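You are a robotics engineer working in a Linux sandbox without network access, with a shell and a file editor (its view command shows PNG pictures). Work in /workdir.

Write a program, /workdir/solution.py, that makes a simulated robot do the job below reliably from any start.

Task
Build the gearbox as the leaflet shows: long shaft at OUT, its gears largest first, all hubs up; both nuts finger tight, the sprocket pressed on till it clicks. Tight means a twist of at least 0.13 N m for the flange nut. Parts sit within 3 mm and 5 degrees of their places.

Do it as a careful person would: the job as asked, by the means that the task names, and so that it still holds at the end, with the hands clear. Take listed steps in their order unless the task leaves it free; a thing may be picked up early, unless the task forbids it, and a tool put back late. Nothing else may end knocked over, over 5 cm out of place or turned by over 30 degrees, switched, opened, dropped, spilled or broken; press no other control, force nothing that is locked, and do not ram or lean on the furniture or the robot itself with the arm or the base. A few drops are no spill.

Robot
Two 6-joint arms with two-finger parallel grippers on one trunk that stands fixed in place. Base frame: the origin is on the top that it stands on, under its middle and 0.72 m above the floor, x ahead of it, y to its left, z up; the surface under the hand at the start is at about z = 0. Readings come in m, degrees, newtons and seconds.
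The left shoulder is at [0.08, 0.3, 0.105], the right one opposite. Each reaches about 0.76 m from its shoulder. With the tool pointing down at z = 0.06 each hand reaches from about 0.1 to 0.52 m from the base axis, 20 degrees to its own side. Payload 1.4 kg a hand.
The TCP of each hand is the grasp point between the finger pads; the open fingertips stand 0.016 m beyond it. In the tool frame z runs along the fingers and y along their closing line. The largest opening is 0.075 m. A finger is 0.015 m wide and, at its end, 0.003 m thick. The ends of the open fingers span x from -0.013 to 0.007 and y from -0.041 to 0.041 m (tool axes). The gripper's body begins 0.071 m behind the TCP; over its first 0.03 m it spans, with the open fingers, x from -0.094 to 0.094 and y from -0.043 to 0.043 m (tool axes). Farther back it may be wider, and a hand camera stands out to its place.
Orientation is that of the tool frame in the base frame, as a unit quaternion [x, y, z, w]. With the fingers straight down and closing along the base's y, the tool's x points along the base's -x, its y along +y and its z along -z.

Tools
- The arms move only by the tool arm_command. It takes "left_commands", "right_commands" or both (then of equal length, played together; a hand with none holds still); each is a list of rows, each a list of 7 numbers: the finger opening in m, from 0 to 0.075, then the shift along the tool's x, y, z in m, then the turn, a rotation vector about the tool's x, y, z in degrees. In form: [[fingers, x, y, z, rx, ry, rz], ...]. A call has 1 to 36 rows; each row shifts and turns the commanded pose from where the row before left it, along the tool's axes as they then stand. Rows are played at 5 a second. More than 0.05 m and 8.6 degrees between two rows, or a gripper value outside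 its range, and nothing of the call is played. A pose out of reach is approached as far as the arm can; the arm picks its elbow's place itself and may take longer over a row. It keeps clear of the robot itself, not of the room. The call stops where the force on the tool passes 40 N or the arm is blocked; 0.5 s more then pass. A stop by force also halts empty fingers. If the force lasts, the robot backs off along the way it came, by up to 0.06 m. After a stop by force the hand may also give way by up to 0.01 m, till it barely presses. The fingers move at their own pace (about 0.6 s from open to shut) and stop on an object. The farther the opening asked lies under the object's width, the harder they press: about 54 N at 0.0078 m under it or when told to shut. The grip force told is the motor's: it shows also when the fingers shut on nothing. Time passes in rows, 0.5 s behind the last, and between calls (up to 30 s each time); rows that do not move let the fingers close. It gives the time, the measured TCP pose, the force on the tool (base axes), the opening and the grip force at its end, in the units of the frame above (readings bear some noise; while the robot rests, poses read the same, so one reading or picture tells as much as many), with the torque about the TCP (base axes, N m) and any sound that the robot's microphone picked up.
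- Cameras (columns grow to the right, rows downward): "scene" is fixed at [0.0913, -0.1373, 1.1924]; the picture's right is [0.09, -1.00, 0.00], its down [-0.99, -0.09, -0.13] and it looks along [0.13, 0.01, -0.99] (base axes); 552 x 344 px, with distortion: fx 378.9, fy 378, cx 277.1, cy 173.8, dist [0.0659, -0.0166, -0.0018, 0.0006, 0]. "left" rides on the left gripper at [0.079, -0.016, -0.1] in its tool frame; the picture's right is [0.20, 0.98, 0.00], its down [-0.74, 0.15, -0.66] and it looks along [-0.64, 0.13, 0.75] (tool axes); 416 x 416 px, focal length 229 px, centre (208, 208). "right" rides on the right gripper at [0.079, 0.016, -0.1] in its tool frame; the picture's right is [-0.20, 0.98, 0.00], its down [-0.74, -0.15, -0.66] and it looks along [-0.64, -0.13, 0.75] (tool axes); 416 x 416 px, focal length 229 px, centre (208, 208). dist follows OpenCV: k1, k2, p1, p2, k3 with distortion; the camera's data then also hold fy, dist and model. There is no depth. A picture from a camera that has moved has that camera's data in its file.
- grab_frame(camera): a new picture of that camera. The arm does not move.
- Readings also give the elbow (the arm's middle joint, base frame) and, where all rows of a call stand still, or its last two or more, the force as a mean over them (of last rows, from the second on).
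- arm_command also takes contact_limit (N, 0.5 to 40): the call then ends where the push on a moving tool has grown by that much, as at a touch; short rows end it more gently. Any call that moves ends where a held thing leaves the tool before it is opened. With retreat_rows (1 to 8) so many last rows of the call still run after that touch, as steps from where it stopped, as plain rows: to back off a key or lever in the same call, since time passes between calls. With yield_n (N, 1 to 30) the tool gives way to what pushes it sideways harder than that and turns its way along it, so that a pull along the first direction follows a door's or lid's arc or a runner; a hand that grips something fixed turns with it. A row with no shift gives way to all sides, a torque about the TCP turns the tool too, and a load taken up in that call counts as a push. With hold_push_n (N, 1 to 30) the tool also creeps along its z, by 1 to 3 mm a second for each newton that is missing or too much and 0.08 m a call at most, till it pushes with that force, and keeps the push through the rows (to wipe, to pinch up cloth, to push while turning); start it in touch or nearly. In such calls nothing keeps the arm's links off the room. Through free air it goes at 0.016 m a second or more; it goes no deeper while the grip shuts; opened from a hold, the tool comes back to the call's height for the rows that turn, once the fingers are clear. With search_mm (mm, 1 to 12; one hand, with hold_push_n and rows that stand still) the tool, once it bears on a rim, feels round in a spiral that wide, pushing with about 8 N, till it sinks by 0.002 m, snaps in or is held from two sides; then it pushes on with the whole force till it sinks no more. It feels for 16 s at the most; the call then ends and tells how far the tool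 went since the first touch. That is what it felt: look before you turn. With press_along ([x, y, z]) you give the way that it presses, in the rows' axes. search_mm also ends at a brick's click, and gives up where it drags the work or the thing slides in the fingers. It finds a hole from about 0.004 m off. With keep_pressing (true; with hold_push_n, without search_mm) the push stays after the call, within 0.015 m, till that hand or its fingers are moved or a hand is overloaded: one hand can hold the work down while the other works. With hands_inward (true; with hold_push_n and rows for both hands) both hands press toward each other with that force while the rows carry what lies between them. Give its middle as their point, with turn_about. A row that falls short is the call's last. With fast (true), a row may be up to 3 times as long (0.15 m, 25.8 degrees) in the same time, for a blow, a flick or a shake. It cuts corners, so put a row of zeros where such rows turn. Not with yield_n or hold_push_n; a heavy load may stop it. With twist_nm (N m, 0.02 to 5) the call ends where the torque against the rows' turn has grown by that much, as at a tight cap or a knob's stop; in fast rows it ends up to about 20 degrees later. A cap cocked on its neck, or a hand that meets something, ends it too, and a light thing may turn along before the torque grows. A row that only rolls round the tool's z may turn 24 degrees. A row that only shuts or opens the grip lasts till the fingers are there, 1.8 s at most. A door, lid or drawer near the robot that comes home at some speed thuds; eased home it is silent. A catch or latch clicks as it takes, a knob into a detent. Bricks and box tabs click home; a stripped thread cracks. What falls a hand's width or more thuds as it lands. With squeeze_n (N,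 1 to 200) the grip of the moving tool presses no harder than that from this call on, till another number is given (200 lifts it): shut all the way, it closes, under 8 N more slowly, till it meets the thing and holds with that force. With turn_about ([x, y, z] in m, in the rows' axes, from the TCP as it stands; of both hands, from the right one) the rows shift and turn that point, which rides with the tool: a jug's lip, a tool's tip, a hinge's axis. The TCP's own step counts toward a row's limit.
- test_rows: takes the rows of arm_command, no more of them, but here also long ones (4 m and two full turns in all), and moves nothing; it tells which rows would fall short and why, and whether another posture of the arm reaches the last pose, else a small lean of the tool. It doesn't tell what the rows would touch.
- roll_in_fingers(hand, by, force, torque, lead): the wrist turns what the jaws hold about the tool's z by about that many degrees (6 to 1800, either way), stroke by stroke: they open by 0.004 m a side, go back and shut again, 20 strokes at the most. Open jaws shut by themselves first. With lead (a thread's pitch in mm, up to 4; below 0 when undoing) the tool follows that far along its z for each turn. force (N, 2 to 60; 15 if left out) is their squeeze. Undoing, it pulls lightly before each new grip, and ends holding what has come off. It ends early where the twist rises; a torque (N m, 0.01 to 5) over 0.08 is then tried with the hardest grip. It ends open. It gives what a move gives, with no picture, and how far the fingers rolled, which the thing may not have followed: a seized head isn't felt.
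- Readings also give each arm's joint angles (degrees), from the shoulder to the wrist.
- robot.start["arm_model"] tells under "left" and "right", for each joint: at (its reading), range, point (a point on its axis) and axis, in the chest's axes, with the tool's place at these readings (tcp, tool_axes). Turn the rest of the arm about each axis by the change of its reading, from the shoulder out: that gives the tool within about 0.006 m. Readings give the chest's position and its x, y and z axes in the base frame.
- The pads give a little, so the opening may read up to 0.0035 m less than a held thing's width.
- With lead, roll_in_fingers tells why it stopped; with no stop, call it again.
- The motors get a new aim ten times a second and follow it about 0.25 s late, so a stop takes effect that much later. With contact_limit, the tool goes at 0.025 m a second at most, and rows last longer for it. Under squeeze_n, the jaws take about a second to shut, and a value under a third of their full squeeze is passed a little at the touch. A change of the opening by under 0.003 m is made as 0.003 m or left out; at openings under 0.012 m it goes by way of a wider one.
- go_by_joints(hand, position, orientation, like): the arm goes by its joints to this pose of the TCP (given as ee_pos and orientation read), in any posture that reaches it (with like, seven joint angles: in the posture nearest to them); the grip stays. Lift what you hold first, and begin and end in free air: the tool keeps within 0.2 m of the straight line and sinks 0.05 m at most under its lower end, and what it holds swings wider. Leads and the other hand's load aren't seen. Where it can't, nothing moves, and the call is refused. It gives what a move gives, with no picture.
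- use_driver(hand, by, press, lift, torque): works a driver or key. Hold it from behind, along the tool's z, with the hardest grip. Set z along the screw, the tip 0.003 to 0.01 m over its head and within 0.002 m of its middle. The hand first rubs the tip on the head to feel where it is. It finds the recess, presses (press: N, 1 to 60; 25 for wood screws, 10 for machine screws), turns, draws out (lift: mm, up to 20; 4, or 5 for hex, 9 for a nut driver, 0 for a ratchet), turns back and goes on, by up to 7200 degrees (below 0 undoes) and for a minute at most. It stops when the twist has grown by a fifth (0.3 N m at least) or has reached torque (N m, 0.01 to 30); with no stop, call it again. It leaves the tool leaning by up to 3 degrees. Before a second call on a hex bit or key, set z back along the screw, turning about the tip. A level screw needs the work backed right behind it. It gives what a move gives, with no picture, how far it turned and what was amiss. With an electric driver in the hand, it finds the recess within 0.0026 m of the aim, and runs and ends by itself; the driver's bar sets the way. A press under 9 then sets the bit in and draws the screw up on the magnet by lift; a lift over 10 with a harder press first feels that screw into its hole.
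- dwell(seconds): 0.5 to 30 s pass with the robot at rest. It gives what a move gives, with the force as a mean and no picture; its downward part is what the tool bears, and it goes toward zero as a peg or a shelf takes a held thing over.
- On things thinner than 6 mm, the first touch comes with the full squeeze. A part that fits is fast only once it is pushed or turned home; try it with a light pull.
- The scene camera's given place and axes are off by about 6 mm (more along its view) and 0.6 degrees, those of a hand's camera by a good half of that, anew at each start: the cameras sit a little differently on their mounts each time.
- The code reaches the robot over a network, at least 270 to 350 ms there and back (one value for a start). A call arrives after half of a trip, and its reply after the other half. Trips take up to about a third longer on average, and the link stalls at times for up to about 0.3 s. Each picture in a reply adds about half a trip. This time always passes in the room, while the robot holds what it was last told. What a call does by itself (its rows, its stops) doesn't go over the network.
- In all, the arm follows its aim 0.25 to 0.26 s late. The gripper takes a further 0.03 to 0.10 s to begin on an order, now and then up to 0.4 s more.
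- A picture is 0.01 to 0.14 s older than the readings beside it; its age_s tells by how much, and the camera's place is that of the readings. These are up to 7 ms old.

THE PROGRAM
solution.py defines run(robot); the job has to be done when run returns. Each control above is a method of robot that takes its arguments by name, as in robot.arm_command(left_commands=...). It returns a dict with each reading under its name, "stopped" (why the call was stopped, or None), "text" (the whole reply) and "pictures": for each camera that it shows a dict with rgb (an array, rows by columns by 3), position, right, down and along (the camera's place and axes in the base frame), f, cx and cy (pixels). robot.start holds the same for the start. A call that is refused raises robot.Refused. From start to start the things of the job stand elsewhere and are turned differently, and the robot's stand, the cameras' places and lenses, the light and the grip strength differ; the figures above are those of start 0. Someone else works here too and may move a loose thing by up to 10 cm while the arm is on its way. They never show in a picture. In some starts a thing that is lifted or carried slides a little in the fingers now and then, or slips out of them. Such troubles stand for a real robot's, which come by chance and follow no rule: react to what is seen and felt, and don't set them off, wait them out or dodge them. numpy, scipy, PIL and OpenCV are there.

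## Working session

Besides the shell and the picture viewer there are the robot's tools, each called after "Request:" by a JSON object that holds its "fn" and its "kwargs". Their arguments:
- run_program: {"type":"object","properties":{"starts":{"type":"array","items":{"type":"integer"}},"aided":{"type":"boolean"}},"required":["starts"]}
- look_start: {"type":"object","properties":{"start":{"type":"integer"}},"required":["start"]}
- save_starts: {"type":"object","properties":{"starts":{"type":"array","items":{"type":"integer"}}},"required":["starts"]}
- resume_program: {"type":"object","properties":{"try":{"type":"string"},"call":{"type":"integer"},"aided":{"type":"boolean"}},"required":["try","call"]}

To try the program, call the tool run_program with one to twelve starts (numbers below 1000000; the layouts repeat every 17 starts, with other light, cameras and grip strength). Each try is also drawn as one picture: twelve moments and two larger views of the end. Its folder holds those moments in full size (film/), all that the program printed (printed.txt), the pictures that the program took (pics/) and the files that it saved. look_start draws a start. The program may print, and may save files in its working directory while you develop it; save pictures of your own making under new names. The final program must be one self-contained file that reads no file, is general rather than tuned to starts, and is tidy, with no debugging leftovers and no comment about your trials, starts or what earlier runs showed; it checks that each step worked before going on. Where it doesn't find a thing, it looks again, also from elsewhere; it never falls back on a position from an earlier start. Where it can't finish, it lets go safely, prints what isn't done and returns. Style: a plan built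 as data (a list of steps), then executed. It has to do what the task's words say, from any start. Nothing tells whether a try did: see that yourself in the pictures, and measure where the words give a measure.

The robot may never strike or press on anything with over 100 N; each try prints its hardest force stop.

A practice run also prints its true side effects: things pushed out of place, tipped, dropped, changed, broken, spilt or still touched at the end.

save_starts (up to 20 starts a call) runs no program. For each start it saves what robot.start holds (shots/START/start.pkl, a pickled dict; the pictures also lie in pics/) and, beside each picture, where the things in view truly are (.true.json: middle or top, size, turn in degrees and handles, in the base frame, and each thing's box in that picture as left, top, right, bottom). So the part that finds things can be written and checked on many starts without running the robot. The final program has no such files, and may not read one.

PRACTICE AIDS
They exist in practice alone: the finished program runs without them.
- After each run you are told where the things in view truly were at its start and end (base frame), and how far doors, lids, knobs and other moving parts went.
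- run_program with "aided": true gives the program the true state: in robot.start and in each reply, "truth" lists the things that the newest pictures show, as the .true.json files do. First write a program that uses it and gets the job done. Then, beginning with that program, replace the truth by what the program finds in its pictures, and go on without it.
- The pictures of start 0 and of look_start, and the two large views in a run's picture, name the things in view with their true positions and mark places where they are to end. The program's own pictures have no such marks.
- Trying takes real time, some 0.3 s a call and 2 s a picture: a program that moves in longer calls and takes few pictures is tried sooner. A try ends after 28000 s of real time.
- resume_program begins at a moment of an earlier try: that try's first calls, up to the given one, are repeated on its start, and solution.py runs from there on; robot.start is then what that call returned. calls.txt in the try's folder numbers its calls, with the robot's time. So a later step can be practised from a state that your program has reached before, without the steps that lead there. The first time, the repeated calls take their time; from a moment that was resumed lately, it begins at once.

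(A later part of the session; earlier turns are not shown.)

```bash
cd /workdir && wc -l src/*.py dev/*.py && ls runs | tail -20
```

```text
   175 src/a_geometry.py
   270 src/b_shapes.py
   255 src/c_vision.py
   153 src/d_belief.py
   135 src/e_arm.py
   172 src/f_room.py
   147 src/g_search.py
   190 src/h_handling.py
   270 src/i_assembly.py
    68 dev/ba.py
    29 dev/base0.py
    50 dev/base1.py
     5 dev/build.py
    58 dev/common.py
  1767 dev/core.py
    71 dev/dims.py
    25 dev/ev.py
    28 dev/evd.py
    12 dev/evh.py
     7 dev/evs.py
    45 dev/fake.py
    52 dev/ffit.py
    89 dev/hfit.py
     6 dev/hp.py
    18 dev/kin0.py
    18 dev/m2.py
    15 dev/m3.py
    47 dev/meas.py
    12 dev/off.py
    13 dev/rect.py
    40 dev/sh.py
    10 dev/t1.py
    10 dev/t2.py
    48 dev/t3.py
    11 dev/t4.py
    19 dev/t5.py
     7 dev/t6.py
    15 dev/t7.py
    13 dev/t8.py
    11 dev/t9.py
    30 dev/trace.py
    24 dev/u.py
    36 dev/x1.py
    42 dev/x2.py
    30 dev/x3.py
    33 dev/x4.py
    12 dev/x5.py
    41 dev/x6.py
   116 dev/x7.py
    46 dev/x8.py
    23 dev/x9.py
    90 dev/xh.py
     4 dev/xs.py
  4913 total
004_start5
005_start8
006_start4
007_start8
008_start8
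009_start8
010_start8
011_start8
012_start8
013_start8
014_start1
014_start6
015_start11
015_start15
015_start25
015_start4
016_start1
016_start11
016_start14
016_start8
```

```bash
cd /workdir && cat src/a_geometry.py src/b_shapes.py
```

```text
"""Builds the gearbox of the leaflet with a two-armed robot.

The arms' readings are degrees off, so every picture of a hand camera is matched
against outline models of the fingers, the housing and the parts. One Kalman
filter learns from these matches where the things are and how each arm errs, and
all moves are planned in the true frame that results. The job itself is the
list PLAN at the end of the file.
"""
import itertools
from dataclasses import dataclass
from typing import Callable

import cv2
import numpy as np
from scipy.spatial.transform import Rotation

MM = 1e-3
DEG = np.pi / 180
SIDES = ("left", "right")
X, Y, Z = np.eye(3)
DOWN = np.diag([-1.0, 1.0, -1.0])


class Trouble(Exception):
    """A step did not work as it should."""


# ------------------------------------------------------------------ geometry

def turn(vector):
    """Rotation matrix of a rotation vector."""
    return cv2.Rodrigues(np.asarray(vector, float))[0]


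def turn_vector(matrix):
    return Rotation.from_matrix(matrix).as_rotvec()


def frame(axes=np.eye(3), origin=(0, 0, 0)):
    pose = np.eye(4)
    pose[:3, :3], pose[:3, 3] = axes, origin
    return pose


def inverse(pose):
    return frame(pose[:3, :3].T, -pose[:3, :3].T @ pose[:3, 3])


def carry(pose, points):
    return np.asarray(points) @ pose[:3, :3].T + pose[:3, 3]


def shifted(pose, shift):
    return frame(pose[:3, :3], pose[:3, 3] + shift)


def twisted(pose, twist):
    """The pose turned about its own origin and shifted, both in its parent's axes."""
    return frame(turn(twist[:3]) @ pose[:3, :3], pose[:3, 3] + twist[3:])


def twist_between(first, second):
    return np.r_[turn_vector(second[:3, :3] @ first[:3, :3].T), second[:3, 3] - first[:3, 3]]


def between(first, second, count):
    """Evenly spaced poses after the first, up to the second."""
    twist = twist_between(first, second)
    return [twisted(first, twist * step / count) for step in range(1, count + 1)]


def upright(position, yaw=0.0):
    return frame(turn(yaw * Z), position)


def tool_axes(yaw, tilt):
    """Fingers down, then tilted about their level closing line toward the heading yaw."""
    return turn(yaw * Z) @ turn(-tilt * Y) @ DOWN


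def heading(vector):
    return np.arctan2(vector[1], vector[0])


def level(yaw):
    return np.array([np.cos(yaw), np.sin(yaw), 0.0])


def wrap(angle, period=2 * np.pi):
    return (angle + period / 2) % period - period / 2


def length(vectors):
    return np.linalg.norm(vectors, axis=-1)


def lean_of(pose):
    return np.arccos(np.clip(pose[2, 2], -1, 1))


def lever(offset):
    """Takes a twist about one point to the twist about the point that far from it."""
    matrix = np.eye(6)
    matrix[3:, :3] = np.cross(np.eye(3), offset).T
    return matrix


def both_parts(axes):
    return np.kron(np.eye(2), axes)


class Linkage:
    """Kinematics of one arm; its joints are swing, shoulder, elbow, pitch, lean and roll."""

    MOVING = [0, 1, 3, 4, 5, 6]
    AXES = np.array([Z, Y, Y, Y, X, Z])
    SQUARE = np.array([0, 0, 90, 90, 90, 0]) * DEG
    MASSES = np.array([1.4, 1.0, 0.4, 0.4, 0.9])

    def __init__(self, start, side):
        model = start["arm_model"][side]
        points, axes, at, ranges = (np.array(model[key], float)[self.MOVING] for key in ("point", "axis", "at", "range"))
        moved, spots, self.signs = frame(origin=start["chest position"]), [], np.ones(6)
        for joint in range(6):
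            spots.append(carry(moved, points[joint]))
            self.signs[joint] = np.sign(moved[:3, :3] @ axes[joint] @ self.AXES[joint])
            spin = turn(axes[joint] / length(axes[joint]) * (self.SQUARE[joint] - at[joint] * DEG))
            moved = moved @ frame(spin, points[joint] - spin @ points[joint])
        base, shoulder, elbow, pitch, lean, roll = spots
        wrist = np.array([roll[0], base[1], lean[2]])
        self.base = np.array([base[0], base[1], shoulder[2]])
        chain = [self.base, shoulder, elbow, pitch, wrist, wrist, carry(moved, model["tcp"])]
        self.links = np.diff(chain, axis=0) * [1, 0, 1]
        self.limits = np.sort((ranges * DEG - self.SQUARE[:, None]) * self.signs[:, None])
        self.straight = -np.arctan2(self.links[2, 0], self.links[2, 2])

    def from_reading(self, degrees):
        return (np.array(degrees)[self.MOVING] * DEG - self.SQUARE) * self.signs

    def forward(self, joints):
        """The tool's pose, the joints' places followed by the TCP, and the joints' axes."""
        axes, spots, hinges = np.eye(3), [self.base], []
        for angle, axis, link in zip(joints, self.AXES, self.links):
            hinges.append(axes @ axis)
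            axes = axes @ turn(angle * axis)
            spots.append(spots[-1] + axes @ link)
        return frame(axes @ DOWN, spots[-1]), np.array(spots), np.array(hinges)

    def solve(self, pose):
        """The joints for a pose, with the arm stretched toward it if it is too far."""
        axes = pose[:3, :3] @ DOWN
        wrist = pose[:3, 3] - axes @ self.links[5] - self.base
        swing = heading(wrist)
        rest = turn(-swing * Z) @ axes
        slope = np.arctan2(rest[0, 2], rest[2, 2])
        out, _, up = np.array([length(wrist[:2]), 0, wrist[2]]) - self.links[0] - turn(slope * Y) @ self.links[3]
        upper, fore, span = length(self.links[1]), length(self.links[2]), np.hypot(out, up)
        bend = np.arccos(np.clip((span ** 2 - upper ** 2 - fore ** 2) / (2 * upper * fore), -1, 1))
        shoulder = np.arctan2(out, up) - np.arctan2(fore * np.sin(bend), upper + fore * np.cos(bend))
        elbow = bend + self.straight
        return np.array([swing, shoulder, elbow, slope - shoulder - elbow,
                         -np.arcsin(np.clip(rest[1, 2], -1, 1)), np.arctan2(rest[1, 0], rest[1, 1])])

    def slack(self, joints):
        """The least angle left to a joint's end or to the stretched arm."""
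        ends = np.minimum(joints - self.limits[:, 0], self.limits[:, 1] - joints)
        return min(ends.min(), (joints[2] - self.straight - 8 * DEG) / 3)

    def loads(self, spots, hinges):
        """The torque of the arm's own weight about each joint."""
        middles = np.array([(spots[1] + spots[2]) / 2, (spots[2] + spots[3]) / 2, spots[3], spots[4],
                            spots[5] - hinges[5] * 0.075 + 0.15 * (spots[6] - spots[5] + hinges[5] * 0.166)])
        arms = np.cross(middles[None] - spots[:6, None], -9.81 * Z * self.MASSES[:, None])
        borne = np.arange(1, 6)[None] >= np.arange(6)[:, None]
        return np.einsum("jmk,jm,jk->j", arms, borne, hinges)


# -------------------------------------------------------------------- shapes
# Shapes are given in mm, with the origin in the middle of the thing's foot. An edge
# point is a row: place, tangent, outward normal, and the contrast. That is inside minus
# outside in brightness, red over green and blue over yellow; then a bright line; then
# a step in brightness of either sign.

LIGHT, RED, BLUE, RIDGE, STEP = np.eye(5)
DARK, STEEL, BRASS, BRONZE = -LIGHT, 1.5 * BLUE, -0.7 * BLUE, 0.3 * RED - 0.5 * BLUE
TINTS = {"red": 0.6 * RED, "yellow": 0.2 * LIGHT - 0.5 * BLUE, "blue": 0.6 * BLUE - 0.2 * RED, "green": -0.7 * RED}
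HUES = {"red": (0.96, -0.39), "yellow": (0.1, -1.05), "blue": (-0.46, 0.96), "green": (-0.7, 0.0),
        "steel": (-0.04, 0.16), "brass": (0.13, -0.6), "wood": (0.2, -0.25)}

SEAT_Y, SEAT_TOP, SEAT_FLOOR = 25, 24.8, 16.5
POST_Y, POST_TOP, STUD_TOP = 88, 110, 137.5
BEARING_TALL, GEAR_TALL, TEETH_TALL, HUB = 11, 19, 11, 13.1
SHAFT_PIN, COLLAR_TOP, SHAFT_RADIUS = 14, 16.5, 7.5
BRIDGE_TALL, NUT_TALL, FLANGE_TALL, NUT_FLAT = 12, 12, 2, 7.5
SPROCKET_TALL, SPROCKET_DISC, SPROCKET_HUB, SPROCKET_TEETH = 15, 4.5, 13.4, 13
RACK_Y, RACK_FOOT, RACK_TOP, RACK_HALF = 28, 6, 19, (20, 50)
LEAFLET_HALF, LEAFLET_TALL, LEAFLET_LEAN = 210, 265, 27 * DEG
BENCH_FRONT, BENCH_BACK, BENCH_HALF = -450, 390, 630


def edge_rows(places, tangents, normals, contrast):
    places = np.asarray(places, float) * MM
    return np.hstack([np.broadcast_to(part, (len(places), np.shape(part)[-1]))
                      for part in (places, tangents, normals, contrast)])


def circle(middle, radius, contrast, eye=None, facing=(-1, 1)):
    """A level circle; with an eye, only the arc whose normal faces it within these cosines."""
    angles = np.linspace(0, 2 * np.pi, int(np.clip(2.6 * radius, 16, 48)), endpoint=False)
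    normals = np.c_[np.cos(angles), np.sin(angles), 0 * angles]
    if eye is not None:
        sight = eye - middle - radius * normals
        cosine = (normals * sight).sum(1) / length(sight)
        normals = normals[(cosine >= facing[0]) & (cosine <= facing[1])]
    return edge_rows(middle + radius * normals, np.cross(Z, normals), normals, contrast)


def line(first, second, outward, contrast, spacing=3.0):
    span = np.subtract(second, first)
    count = max(1, round(length(span) / spacing))
    return edge_rows(first + np.outer((np.arange(count) + 0.5) / count, span), span / length(span), outward, contrast)


def flanks(foot, top, radii, contrast, eye):
    """The two side lines of an upright cone."""
    sight = (eye - foot) * [1, 1, 0]
    radius = radii[0] + (radii[1] - radii[0]) * (eye[2] - foot[2]) / (top - foot[2])
    spread = np.arccos(np.clip(radius / length(sight), -1, 1))
    normals = [level(heading(sight) + sign * spread) for sign in (1, -1)]
    return np.vstack([line(foot + radii[0] * normal, foot + (top - foot[2]) * Z + radii[1] * normal, normal, contrast)
                      for normal in normals])


def drum(foot, top, radius, contrast, eye):
    """The outline of an upright cylinder."""
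    return np.vstack([circle(foot * [1, 1, 0] + top * Z, radius, contrast, eye, (-1, 0.05)),
                      circle(foot, radius, contrast, eye, (0.05, 1)), flanks(foot, top, (radius, radius), contrast, eye)])


def prism(corners, foot, top, contrast, eye, spacing=3.0):
    """The outline of an upright prism whose corners run anticlockwise."""
    rows = []
    for first, second in zip(corners, np.roll(corners, -1, 0)):
        normal = np.cross(second - first, Z) / length(second - first)
        height = foot if normal @ (eye - first) > 0 else top
        if height is not None:
            rows.append(line(first + height * Z, second + height * Z, normal, contrast, spacing))
    return np.vstack(rows) if rows else np.zeros((0, 14))


RIM = [np.array([59, 0, 29.2])] + [59 * level(angle) + [0, 45, 29.2] for angle in np.linspace(0, np.pi / 2, 5)]


def housing_edges(eye):
    rows = []
    for sign in (1, -1):
        seat, post = sign * SEAT_Y * Y, sign * POST_Y * Y
        rows += [circle(seat + SEAT_TOP * Z, 23.3, LIGHT), circle(seat + SEAT_TOP * Z, 17.8, DARK, eye, (-1, 0.05)),
                 circle(seat + SEAT_FLOOR * Z, 11.7, DARK, eye, (-1, 0.2)),
                 flanks(post + 40 * Z, POST_TOP, (14.6, 11.8), DARK, eye),
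                 circle(post + POST_TOP * Z, 11.8, STEEL, eye, (-1, 0)),
                 circle(post + STUD_TOP * Z, 4.2, STEEL, eye, (-1, 0.05))]
        for end in (1, -1):
            corners = [corner * [end, sign, 1] for corner in RIM]
            rows += [line(first, second, [end, sign, 0], RIDGE) for first, second in zip(corners, corners[1:])]
            rows.append(line(seat + [28 * end, 0, 18], seat + [48 * end, 0, 18], Y, RIDGE))
            if end * eye[0] > 40:
                rows.append(circle(np.array([63.7 * end, 78.2 * sign, 16.2]), 5, DARK, eye, (-1, 0.05)))
    return np.vstack(rows)


def rack_edges(eye):
    corners = np.array([[1, -1, 0], [1, 1, 0], [-1, 1, 0], [-1, -1, 0]]) * [*RACK_HALF, 0]
    return prism(corners, 0, RACK_TOP, 2 * BRONZE, eye)


def leaflet_edges(eye):
    foot, rise = LEAFLET_HALF * Y, LEAFLET_TALL * (Z + np.tan(LEAFLET_LEAN) * X)
    return np.vstack([line(first, second, outward, LIGHT + STEEL / 2, 10) for first, second, outward in
                      ((-foot, foot, -rise), (foot, foot + rise, Y), (-foot, rise - foot, -Y))])


def bearing_edges(eye):
    top = BEARING_TALL * Z
    return np.vstack([circle(top, 14.45, DARK), circle(top, 11.05, LIGHT), circle(top, 17.2, STEEL, eye, (-1, 0))])


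def shaft_edges(tall):
    def edges(eye):
        return np.vstack([circle(COLLAR_TOP * Z, 12.3, STEEL), circle((tall - 1.5) * Z, 7.1, STEEL)])
    return edges


def gear_edges(colour):
    def edges(eye):
        return np.vstack([drum(TEETH_TALL * Z, GEAR_TALL, HUB, TINTS[colour], eye), circle(GEAR_TALL * Z, 8.85, -TINTS[colour])])
    return edges


def bridge_edges(eye):
    rows = []
    for sign in (1, -1):
        bush, hole = sign * SEAT_Y * Y + BRIDGE_TALL * Z, sign * POST_Y * Y + BRIDGE_TALL * Z
        rows += [circle(bush, 11.1, BRONZE), circle(hole, 5.3, DARK),
                 line([19 * sign, -80, BRIDGE_TALL], [19 * sign, 80, BRIDGE_TALL], sign * X, STEEL + 0.3 * LIGHT, 5)]
    return np.vstack(rows)


def nut_edges(eye):
    top, normals = NUT_TALL * Z, np.array([level(angle) for angle in np.arange(6) * 60 * DEG])
    corners = (normals + np.roll(normals, 1, 0)) * NUT_FLAT / 1.5
    facing = normals @ eye > NUT_FLAT
    rows = [circle(0.5 * Z, 10.5, BRASS, eye, (0, 1)), circle(1.5 * Z, 10.5, BRASS, eye, (-0.3, 0)), circle(top, 5, STEP)]
    for side in range(6):
        rows.append(line(corners[side] + top, corners[side - 5] + top, normals[side], STEP if facing[side] else BRASS, 1.5))
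        if facing[side] and facing[side - 1]:
            rows.append(line(corners[side] + 3 * Z, corners[side] + 0.95 * top, np.cross(Z, corners[side]), STEP, 1.5))
    return np.vstack(rows)


def sprocket_edges(eye):
    rows = [circle(SPROCKET_TALL * Z, 7.4, DARK), circle(SPROCKET_TALL * Z, SPROCKET_HUB, RIDGE, eye, (0.3, 1))]
    for notch in np.arange(SPROCKET_TEETH) * 2 * np.pi / SPROCKET_TEETH:
        tooth = notch + np.pi / SPROCKET_TEETH
        normals = np.array([level(angle) for angle in np.r_[tooth + np.array([-2.5, 2.5]) * DEG, notch + np.linspace(-60, 60, 5) * DEG]])
        places = np.vstack([27.3 * normals[:2], 26.1 * level(notch) - 3.8 * normals[2:]])
        places[:, 2] = np.where(((eye - places) * normals).sum(1) > 0, 0.7, SPROCKET_DISC)
        rows.append(edge_rows(places, np.cross(Z, normals), normals, DARK))
    return np.vstack(rows)


FINGER_Z = np.array([13.6, 12, 4, -4, -12, -24, -36, -46, -71])
FINGER_INNER = np.array([-0.2, -0.1, 0.3, 0.7, 1.1, 1.7, 2.3, 2.8, 4.0])
FINGER_OUTER = np.array([2.6, 3.0, 4.4, 5.9, 7.1, 11.9, 16.9, 21.0, 30.0])
FINGER_BACK = np.array([5.0, -3.6, -12.9, -20.7, -27.5, -37.9, -48.2, -56.2, -90.0])
FINGER_FRONT = 7.0


def finger_lines(width, sign):
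    """A finger's front outer, front inner and back inner edge in the tool's frame."""
    front, inner, outer = 0 * FINGER_Z + FINGER_FRONT, width / 2 + FINGER_INNER, width / 2 + FINGER_OUTER
    return np.c_[front, sign * outer, FINGER_Z], np.c_[front, sign * inner, FINGER_Z], np.c_[FINGER_BACK, sign * inner, FINGER_Z]


def finger_edges(width):
    def edges(eye):
        rows = []
        for sign in (1, -1):
            outer, front, back = finger_lines(width, sign)
            rows.append(line(outer[0], front[0], X + Z, DARK, 1.0))
            for corners, normal in ((outer[:-1], sign * Y), (back[1:-2], -sign * Y)):
                rows += [line(first, second, normal, DARK) for first, second in zip(corners, corners[1:])]
        return np.vstack(rows)
    return edges


def ring(height, radius, contrast, gap, y=0.0):
    """Marks round a level circle. Marks are edge points whose normal is as long as the edge is blunt."""
    normals = np.array([level(angle) for angle in np.arange(16) * np.pi / 8])
    return edge_rows([0, y, height] + radius * normals, np.cross(Z, normals), normals * gap * MM, contrast)


def stripe(first, second, outward, contrast, gap, spacing):
    return line(np.array(first), np.array(second), np.array(outward) * gap * MM, contrast, spacing)


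def housing_marks():
    rows = []
    for sign in (1, -1):
        rows += [ring(SEAT_TOP, 20.5, 2 * RIDGE, 7, sign * SEAT_Y)]
        for end in (1, -1):
            corners = [corner * [end, sign, 1] for corner in RIM]
            for first, second in zip(corners, corners[1:]):
                outward = np.cross(second - first, Z) / length(second - first) * end * sign
                rows += [stripe(first, second, outward, RIDGE, 5, 15), stripe(first, second, outward, DARK, 14, 15)]
    return np.vstack(rows)


def leaflet_marks():
    foot, rise = LEAFLET_HALF * Y, LEAFLET_TALL * (Z + np.tan(LEAFLET_LEAN) * X)
    return np.vstack([stripe(first, second, outward, LIGHT + STEEL / 2, 5, spacing) for first, second, outward, spacing in
                      ((-foot, foot, -X, 15), (foot, foot + rise, Y, 25), (-foot, rise - foot, -Y, 25))])


def bridge_marks():
    rows = [ring(BRIDGE_TALL, 11.1, BRONZE, 2, sign * SEAT_Y) for sign in (1, -1)]
    return np.vstack(rows + [stripe([x, -85, BRIDGE_TALL], [x, 85, BRIDGE_TALL], np.sign(x) * X, STEEL, 3, 9) for x in (19, -19)])


@dataclass(frozen=True)
class Shape:
    """How a kind of thing looks and what room it takes.

    solids are upright cylinders (x, y, radius, foot, top); period is the turn that leaves it the same;
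    paint is a circle (height, radius) and the hue there, against that of the bench.
    """
    edges: Callable
    solids: tuple = ()
    period: float = 0.0
    marks: np.ndarray = None
    paint: tuple = ()

    @property
    def tall(self):
        return max(solid[4] for solid in self.solids) * MM


def shaft_shape(tall):
    """Its marks and paint are those of a shaft that stands in the rack."""
    marks = [ring(RACK_FOOT + COLLAR_TOP, 12, STEEL - RED, 2.5), ring(RACK_FOOT + tall - 1.5, 7, STEEL, 2)]
    return Shape(shaft_edges(tall), ((0, 0, SHAFT_RADIUS, 0, tall - 1.5), (0, 0, 12, SHAFT_PIN, COLLAR_TOP)), 0.0,
                 np.vstack(marks), (RACK_TOP, 17, HUES["wood"]))


def gear_shape(colour, teeth):
    marks = [ring(GEAR_TALL, HUB, TINTS[colour], 2), ring(GEAR_TALL, 8.85, -TINTS[colour], 2), ring(8, 1.25 * teeth + 1, STEEL + DARK / 2, 4)]
    return Shape(gear_edges(colour), ((0, 0, 1.25 * (teeth + 2), 0, TEETH_TALL), (0, 0, HUB, TEETH_TALL, GEAR_TALL)), 0.0,
                 np.vstack(marks), (GEAR_TALL, 11, HUES[colour]))


TEETH = {"small red gear": 14, "large red gear": 26, "small yellow gear": 16, "large yellow gear": 24,
         "small blue gear": 17, "large blue gear": 23, "small green gear": 15, "large green gear": 25}
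POSTS = tuple(solid for y in (POST_Y, -POST_Y)
              for solid in ((0, y, 14.5, 0, 60), (0, y, 12.5, 60, POST_TOP), (0, y, 5, POST_TOP, STUD_TOP)))
WALL = tuple((x * end, y * sign, 5, 0, 28.5) for first, second in zip(RIM, RIM[1:]) for end in (1, -1) for sign in (1, -1)
             for x, y in line(first, second, X, RIDGE, 11)[:, :2] / MM)
FLOOR = tuple((0, y, 56, 0, 14) for y in (-45, 0, 45)) + tuple((x, y, 11, 0, 14) for x in (-64, 64) for y in (-78, 78))
BEARING_MARKS = np.vstack([ring(BEARING_TALL, 12.75, -RIDGE, 3), ring(8, 18, STEEL, 3)])
NUT_MARKS = np.vstack([ring(5, 9.5, 0.7 * BRASS, 3), ring(NUT_TALL, 5, DARK, 2)])
SPROCKET_MARKS = np.vstack([ring(3, 25, DARK / 2, 4), ring(3, 25, STEEL, 4), ring(SPROCKET_TALL, 7.4, DARK, 2)])
SHAPES = {
    "housing": Shape(housing_edges, POSTS + WALL + FLOOR, np.pi, housing_marks()),
    "leaflet": Shape(leaflet_edges, (), 2 * np.pi, leaflet_marks()),
    "rack": Shape(rack_edges, tuple((0, y, 20, 0, RACK_TOP) for y in range(-36, 37, 18)), np.pi),
    "bearing": Shape(bearing_edges, ((0, 0, 17.5, 0, BEARING_TALL),), 0.0, BEARING_MARKS, (BEARING_TALL, 9.3, HUES["steel"])),
    "long shaft": shaft_shape(128),
    "short shaft": shaft_shape(106),
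    "bridge": Shape(bridge_edges, tuple((0, y, 19, 0, BRIDGE_TALL) for y in range(-85, 86, 17)), np.pi,
                    bridge_marks(), (BRIDGE_TALL, 8, HUES["steel"])),
    "nut": Shape(nut_edges, ((0, 0, 10.5, 0, FLANGE_TALL), (0, 0, NUT_FLAT, FLANGE_TALL, NUT_TALL)), 60 * DEG,
                 NUT_MARKS, (6, 7, HUES["brass"])),
    "sprocket": Shape(sprocket_edges, ((0, 0, 27, 0.5, SPROCKET_DISC), (0, 0, SPROCKET_HUB, SPROCKET_DISC, SPROCKET_TALL)),
                      2 * np.pi / SPROCKET_TEETH, SPROCKET_MARKS, (SPROCKET_TALL, 11, HUES["steel"])),
    **{name: gear_shape(name.split()[1], teeth) for name, teeth in TEETH.items()},
}
```

```bash
cd /workdir && cat src/c_vision.py
```

```text
# -------------------------------------------------------------------- vision

STRONG = 0.12


def sample(image, pixels):
    """Bilinear values of an image at an array of pixels with two leading axes."""
    return cv2.remap(image, (pixels - 0.5).astype(np.float32), None, cv2.INTER_LINEAR, borderMode=cv2.BORDER_REPLICATE)


def response(step, ridge, contrasts):
    """How well steps and ridges across edges answer the contrasts expected there."""
    return (step * contrasts[..., :3]).sum(-1) + ridge[..., 0] * contrasts[..., 3] + abs(step[..., 0]) * contrasts[..., 4]


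def peaks_of(scores, apart, count):
    """The indices of the highest local maxima."""
    scores = np.float32(scores)
    peaks = np.argwhere((scores >= cv2.dilate(scores, np.ones((apart, apart), np.uint8))) & (scores != 0))
    return [tuple(peak) for peak in peaks[np.argsort(-scores[tuple(peaks.T)])[:count]]]


def hidden_by(points, eye, solids, shrink=0.8 * MM):
    """Which points lie behind one of the upright cylinders, seen from the eye."""
    if not len(solids):
        return np.zeros(len(points), bool)
    sight = (eye - points)[:, None]
    rise = np.where(abs(sight[..., 2]) < 1e-6, 1e-6, sight[..., 2])
    ends = np.sort([(solids[:, 3] + shrink - points[:, 2:]) / rise, (solids[:, 4] - shrink - points[:, 2:]) / rise], axis=0)
    first, last = np.maximum(ends[0], 0), np.minimum(ends[1], 1)
    offset = solids[None, :, :2] - points[:, None, :2]
    nearest = np.clip((offset * sight[..., :2]).sum(-1) / ((sight[..., :2] ** 2).sum(-1) + 1e-12), first, np.maximum(first, last))
    return ((last > first) & (length(nearest[..., None] * sight[..., :2] - offset) < solids[:, 2] - shrink)).any(1)


class View:
    """A picture in logarithmic brightness and opponent colours, with the camera's pose."""

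    def __init__(self, picture):
        axes = np.array([picture["right"], picture["down"], picture["along"]]).T
        self.told = frame(Rotation.from_matrix(axes).as_matrix(), picture["position"])
        self.pose = self.told
        self.focal = np.array([picture["f"], picture.get("fy", picture["f"])])
        self.centre = np.array([picture["cx"], picture["cy"]])
        self.distortion = picture.get("dist")
        red, green, blue = cv2.split(np.log(cv2.GaussianBlur(np.float32(picture["rgb"]), (0, 0), 0.7) + 12))
        self.image = cv2.merge([(red + green + blue) / 3, red - green, blue - (red + green) / 2])
        self.free = np.ones(red.shape, np.float32)

    @property
    def eye(self):
        return self.pose[:3, 3]

    def project(self, points):
        local = (points - self.eye) @ self.pose[:3, :3]
        flat = np.where(local[..., 2:] > 0.01, local[..., :2] / np.maximum(local[..., 2:], 0.01), 9.0)
        if self.distortion is not None:
            k1, k2, p1, p2, k3 = self.distortion
            x, y = np.moveaxis(np.clip(flat, -1.3, 1.3), -1, 0)
            square = x * x + y * y
            gain = 1 + square * (k1 + square * (k2 + square * k3))
            flat = np.stack([x * gain + 2 * p1 * x * y + p2 * (square + 2 * x * x),
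                             y * gain + 2 * p2 * x * y + p1 * (square + 2 * y * y)], -1)
        return flat * self.focal + self.centre

    def inside(self, pixels, border=3):
        return ((pixels > border) & (pixels < np.array(self.free.shape[::-1]) - border)).all(-1)

    def shows(self, pixels):
        return self.inside(pixels) & (sample(self.free, np.atleast_2d(pixels)[None] if pixels.ndim < 3 else pixels)
                                      .reshape(pixels.shape[:-1]) > 0.5)

    def colours(self, points):
        """The picture at those of the points that it shows."""
        pixels = self.project(points)
        return sample(self.image, pixels[None])[0][self.shows(pixels)]

    def paint_match(self, shape, pose):
        """From 0 to 1, how well a thing of that shape there would have the right hue."""
        height, radius, hue = shape.paint
        own, bench = (self.colours(pose[:3, 3] * [1, 1, 0] + circle(z * Z, r, LIGHT)[:, :3]) for z, r in ((height, radius), (0, 50)))
        if min(len(own), len(bench)) < 10:
            return 0.0
        miss = np.median(own, 0)[1:] - np.median(bench, 0)[1:] - hue
        return np.exp(-(length(miss) / (0.2 + 0.35 * length(hue))) ** 4)

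    def hide_gripper(self, tool, width):
        """Blanks out the fingers and the gripper's body."""
        covered = np.zeros(self.free.shape, np.uint8)
        body = np.array(list(itertools.product((16, -60), (-70, 70), (-69, -80))))
        pieces = [body]
        for sign in (1, -1):
            corners = np.array(finger_lines(width / MM, sign))
            pieces += [corners[:, step:step + 2].reshape(-1, 3) for step in range(len(FINGER_Z) - 1)]
        for piece in pieces:
            cv2.fillConvexPoly(covered, cv2.convexHull(np.int32(self.project(carry(tool, piece * MM)))), 1)
        self.free = np.float32(cv2.dilate(np.maximum.accumulate(covered * (np.arange(len(covered)) > 340)[:, None], 0).astype(np.uint8)
                                          | covered, np.ones((5, 5), np.uint8)) == 0)


@dataclass
class Match:
    """An outline laid on a picture: the twist that fits, its information, and how much of it was found."""
    twist: np.ndarray
    information: np.ndarray
    target: np.ndarray
    share: float
    count: int
    score: float


class Outline:
    """The edge points of a thing that a view should show, and the search for them."""

    def __init__(self, view, shape, pose, solids, masked=True):
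        self.view, self.shape, self.pose, self.solids, self.masked = view, shape, pose, solids, masked

    def lay(self, twist):
        """Pixels, normals in the picture, their derivative by the twist, and contrasts."""
        view, pose = self.view, twisted(self.pose, twist)
        eye = carry(inverse(pose), view.eye)
        rows = self.shape.edges(eye / MM)
        rows = rows[~hidden_by(rows[:, :3], eye, np.reshape(self.shape.solids, (-1, 5)) * MM)]
        points = carry(pose, rows[:, :3])
        pixels = view.project(points)
        seen = (view.shows(pixels) if self.masked else view.inside(pixels)) & ~hidden_by(points, view.eye, self.solids, -0.7 * MM)
        rows, points, pixels = rows[seen], points[seen], pixels[seen]
        by_shift = np.stack([view.project(points + 1e-5 * axis) - pixels for axis in (X, Y, Z)], -1) / 1e-5
        along, outward = (np.einsum("nij,nj->ni", by_shift, rows[:, part] @ pose[:3, :3].T) for part in (slice(3, 6), slice(6, 9)))
        normals = along[:, ::-1] * [1, -1] / (length(along)[:, None] + 1e-9)
        normals *= np.sign((normals * outward).sum(1))[:, None]
        derivative = np.concatenate([np.cross((points - pose[:3, 3])[:, None], by_shift), by_shift], -1)
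        return pixels, normals, derivative, rows[:, 9:]

    def leeway(self, derivative, spread):
        """The covariance of the outline's slide in the picture, and the likeliest twist for a slide."""
        mean = derivative.mean(0)
        scatter = mean @ spread @ mean.T
        return scatter + np.eye(2), spread @ mean.T @ np.linalg.inv(scatter + 0.01 * np.eye(2))

    def coarse(self, twist, spread, tries):
        """The best few twists from sliding the outline over the picture."""
        pixels, normals, derivative, contrasts = self.lay(twist)
        if len(pixels) < 8:
            return []
        scatter, gain = self.leeway(derivative, spread)
        if np.trace(scatter) < 4.5:
            return [twist]
        reach = np.minimum(3.5 * np.sqrt(np.diag(scatter)), 60)
        slides = np.stack(np.meshgrid(*(np.arange(-half, half + 1, 1.5) for half in reach)), -1)
        pick = slice(None, None, 1 + len(pixels) // 160)
        spots, normals, contrasts = slides.reshape(-1, 1, 2) + pixels[pick], normals[pick], contrasts[pick]
        inner, middle, outer = (sample(self.view.image, spots + step * normals) for step in (-2, 0, 2))
        answer = response(inner - outer, middle - (inner + outer) / 2, contrasts)
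        found = (np.tanh(answer / (2 * STRONG)) * self.view.inside(spots)).mean(1).reshape(slides.shape[:2])
        found = found - 0.01 * np.einsum("abi,ij,abj->ab", slides, np.linalg.inv(scatter), slides)
        return [twist + gain @ slides[peak] for peak in peaks_of(found, 5, tries)]

    def measure(self, pixels, normals, contrasts, reach):
        """How far along its normal each point's edge lies, and how clear that edge is."""
        steps = np.arange(-reach - 2, reach + 2.1, 0.5)
        spots = pixels[:, None] + steps[:, None] * normals[:, None]
        tangents = normals[:, None, ::-1] * [1, -1]
        profile = sum(sample(self.view.image, spots + step * tangents) for step in (-0.8, 0, 0.8)) / 3
        answer = response(profile[:, 3:-5] - profile[:, 5:-3], profile[:, 4:-4] - (profile[:, :-8] + profile[:, 8:]) / 2, contrasts[:, None])
        steps = steps[4:-4]
        before, here, after = answer[:, :-2], answer[:, 1:-1], answer[:, 2:]
        merit = np.where((here >= before) & (here >= after), here, 0) * np.exp(-0.5 * (steps[1:-1] / reach) ** 2)
        best = (np.arange(len(pixels)), merit.argmax(1))
        offsets = steps[1:-1][best[1]] + 0.25 * (before - after)[best] / np.minimum((before - 2 * here + after)[best], -1e-6)
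        clear = np.where(merit[best] > 0.2 * STRONG, np.minimum(here[best] / STRONG, 1), 0)
        return np.where(clear > 0, offsets, 0), clear

    def refine(self, twist, spread, reaches):
        for reach in reaches:
            pixels, normals, derivative, contrasts = self.lay(twist)
            if len(pixels) < 8:
                return None
            offsets, clear = self.measure(pixels, normals, contrasts, reach)
            slope = np.einsum("ni,nij->nj", normals, derivative)
            wanted, misses = offsets + slope @ twist, offsets
            for scale in (reach, reach / 2, reach / 4):
                weights = clear / (1 + (misses / scale) ** 2) / 0.6 ** 2
                information, target = slope.T @ (weights[:, None] * slope), slope.T @ (weights * wanted)
                pull = np.linalg.solve(np.eye(6) + information @ spread, target)
                twist = spread @ pull
                misses = wanted - slope @ twist
        found = (np.minimum(2 * clear, 1) * np.exp(-0.5 * (misses / 0.7) ** 2)).sum()
        return Match(twist, information, target, found / len(pixels), len(pixels), found / (len(pixels) + 10) - 0.004 * pull @ twist)

    def match(self, spread, tries=3):
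        """The best fit, given the covariance of the thing's twist against the camera."""
        axis, period = self.pose[:3, 2], self.shape.period
        doubt = np.sqrt(max(axis @ spread[:3, :3] @ axis, 0))
        step = 4 * DEG if period >= np.pi else period / 5
        yaws = np.arange(-2, 3) * step if period and doubt > 0.6 * step else [0.0]
        starts = [twist for yaw in yaws for twist in self.coarse(np.r_[yaw * axis, 0, 0, 0], spread, tries if len(yaws) == 1 else 1)]
        best = self.best_of(starts, spread, (4, 3, 2.5, 2, 1.5, 1.5))
        if best and 14 <= best.count < 120 and best.share < 0.85:
            scatter, gain = self.leeway(self.lay(best.twist)[2], spread)
            nudges = [2.5 * level(angle)[:2] for angle in np.arange(6) * 60 * DEG]
            starts = [best.twist + gain @ nudge for nudge in nudges if nudge @ np.linalg.solve(scatter - 0.99 * np.eye(2), nudge) < 16]
            best = self.best_of(starts, spread, (2, 1.5, 1.5, 1.5), best)
        return best

    def best_of(self, starts, spread, reaches, *known):
        matches = [*known, *(self.refine(twist, spread, reaches) for twist in starts)]
        return max((match for match in matches if match), key=lambda match: match.score, default=None)


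class Overhead:
    """A view laid out on level planes, on which the marks of a shape vote for its place."""

    def __init__(self, view, middle, half, cell):
        self.view, self.cell, self.planes, self.answers = view, cell, {}, {}
        steps = np.arange(-half, half, cell)
        self.grid = np.stack(np.meshgrid(middle[0] + steps, middle[1] + steps, [0.0]), -1)[:, :, 0]

    def slid(self, plane, shift):
        """At each cell, the plane's value that far from it."""
        matrix = np.c_[np.eye(2), -shift[:2] / self.cell]
        return cv2.warpAffine(plane, matrix, plane.shape[1::-1], borderMode=cv2.BORDER_REPLICATE)

    def answer(self, height, normal, contrast):
        """How well each cell answers one kind of mark."""
        step, gap = round(heading(normal) / (np.pi / 8)) % 16, round(length(normal), 4)
        key = (round(height, 3), step, gap, contrast.tobytes())
        if key[0] not in self.planes:
            pixels = self.view.project(self.grid + height * Z)
            self.planes[key[0]] = sample(self.view.image, pixels), np.float32(self.view.shows(pixels))
        if key not in self.answers:
            plane, shown = self.planes[key[0]]
            inner, outer = (self.slid(plane, sign * gap * level(step * np.pi / 8)) for sign in (-1, 1))
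            self.answers[key] = shown * np.tanh(response(inner - outer, plane - (inner + outer) / 2, np.float32(contrast)) / (2 * STRONG))
        return self.answers[key]

    def votes(self, marks, yaw):
        size, axes = len(self.grid), turn(yaw * Z)
        total = np.zeros((size, size), np.float32)
        for mark in marks:
            column, row = np.round(axes @ mark[:3] / self.cell).astype(int)[:2]
            source, sink = (tuple(slice(max(sign * step, 0), max(size + min(sign * step, 0), 0)) for step in (row, column)) for sign in (1, -1))
            total[sink] += self.answer(mark[2], axes @ mark[6:9], mark[9:])[source]
        return total / len(marks)

    def candidates(self, shape, count):
        """The best places for a shape, as scores with poses."""
        yaws = np.arange(0, shape.period, 3 * DEG) if shape.period >= np.pi else [0.0]
        best, turned = np.zeros((2, len(self.grid), len(self.grid)), np.float32)
        for yaw in yaws:
            votes = self.votes(shape.marks, yaw)
            best, turned = np.maximum(votes, best), np.where(votes > best, yaw, turned)
        return [(float(best[peak]), upright(self.grid[peak], turned[peak])) for peak in peaks_of(best, 9, count)]
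```

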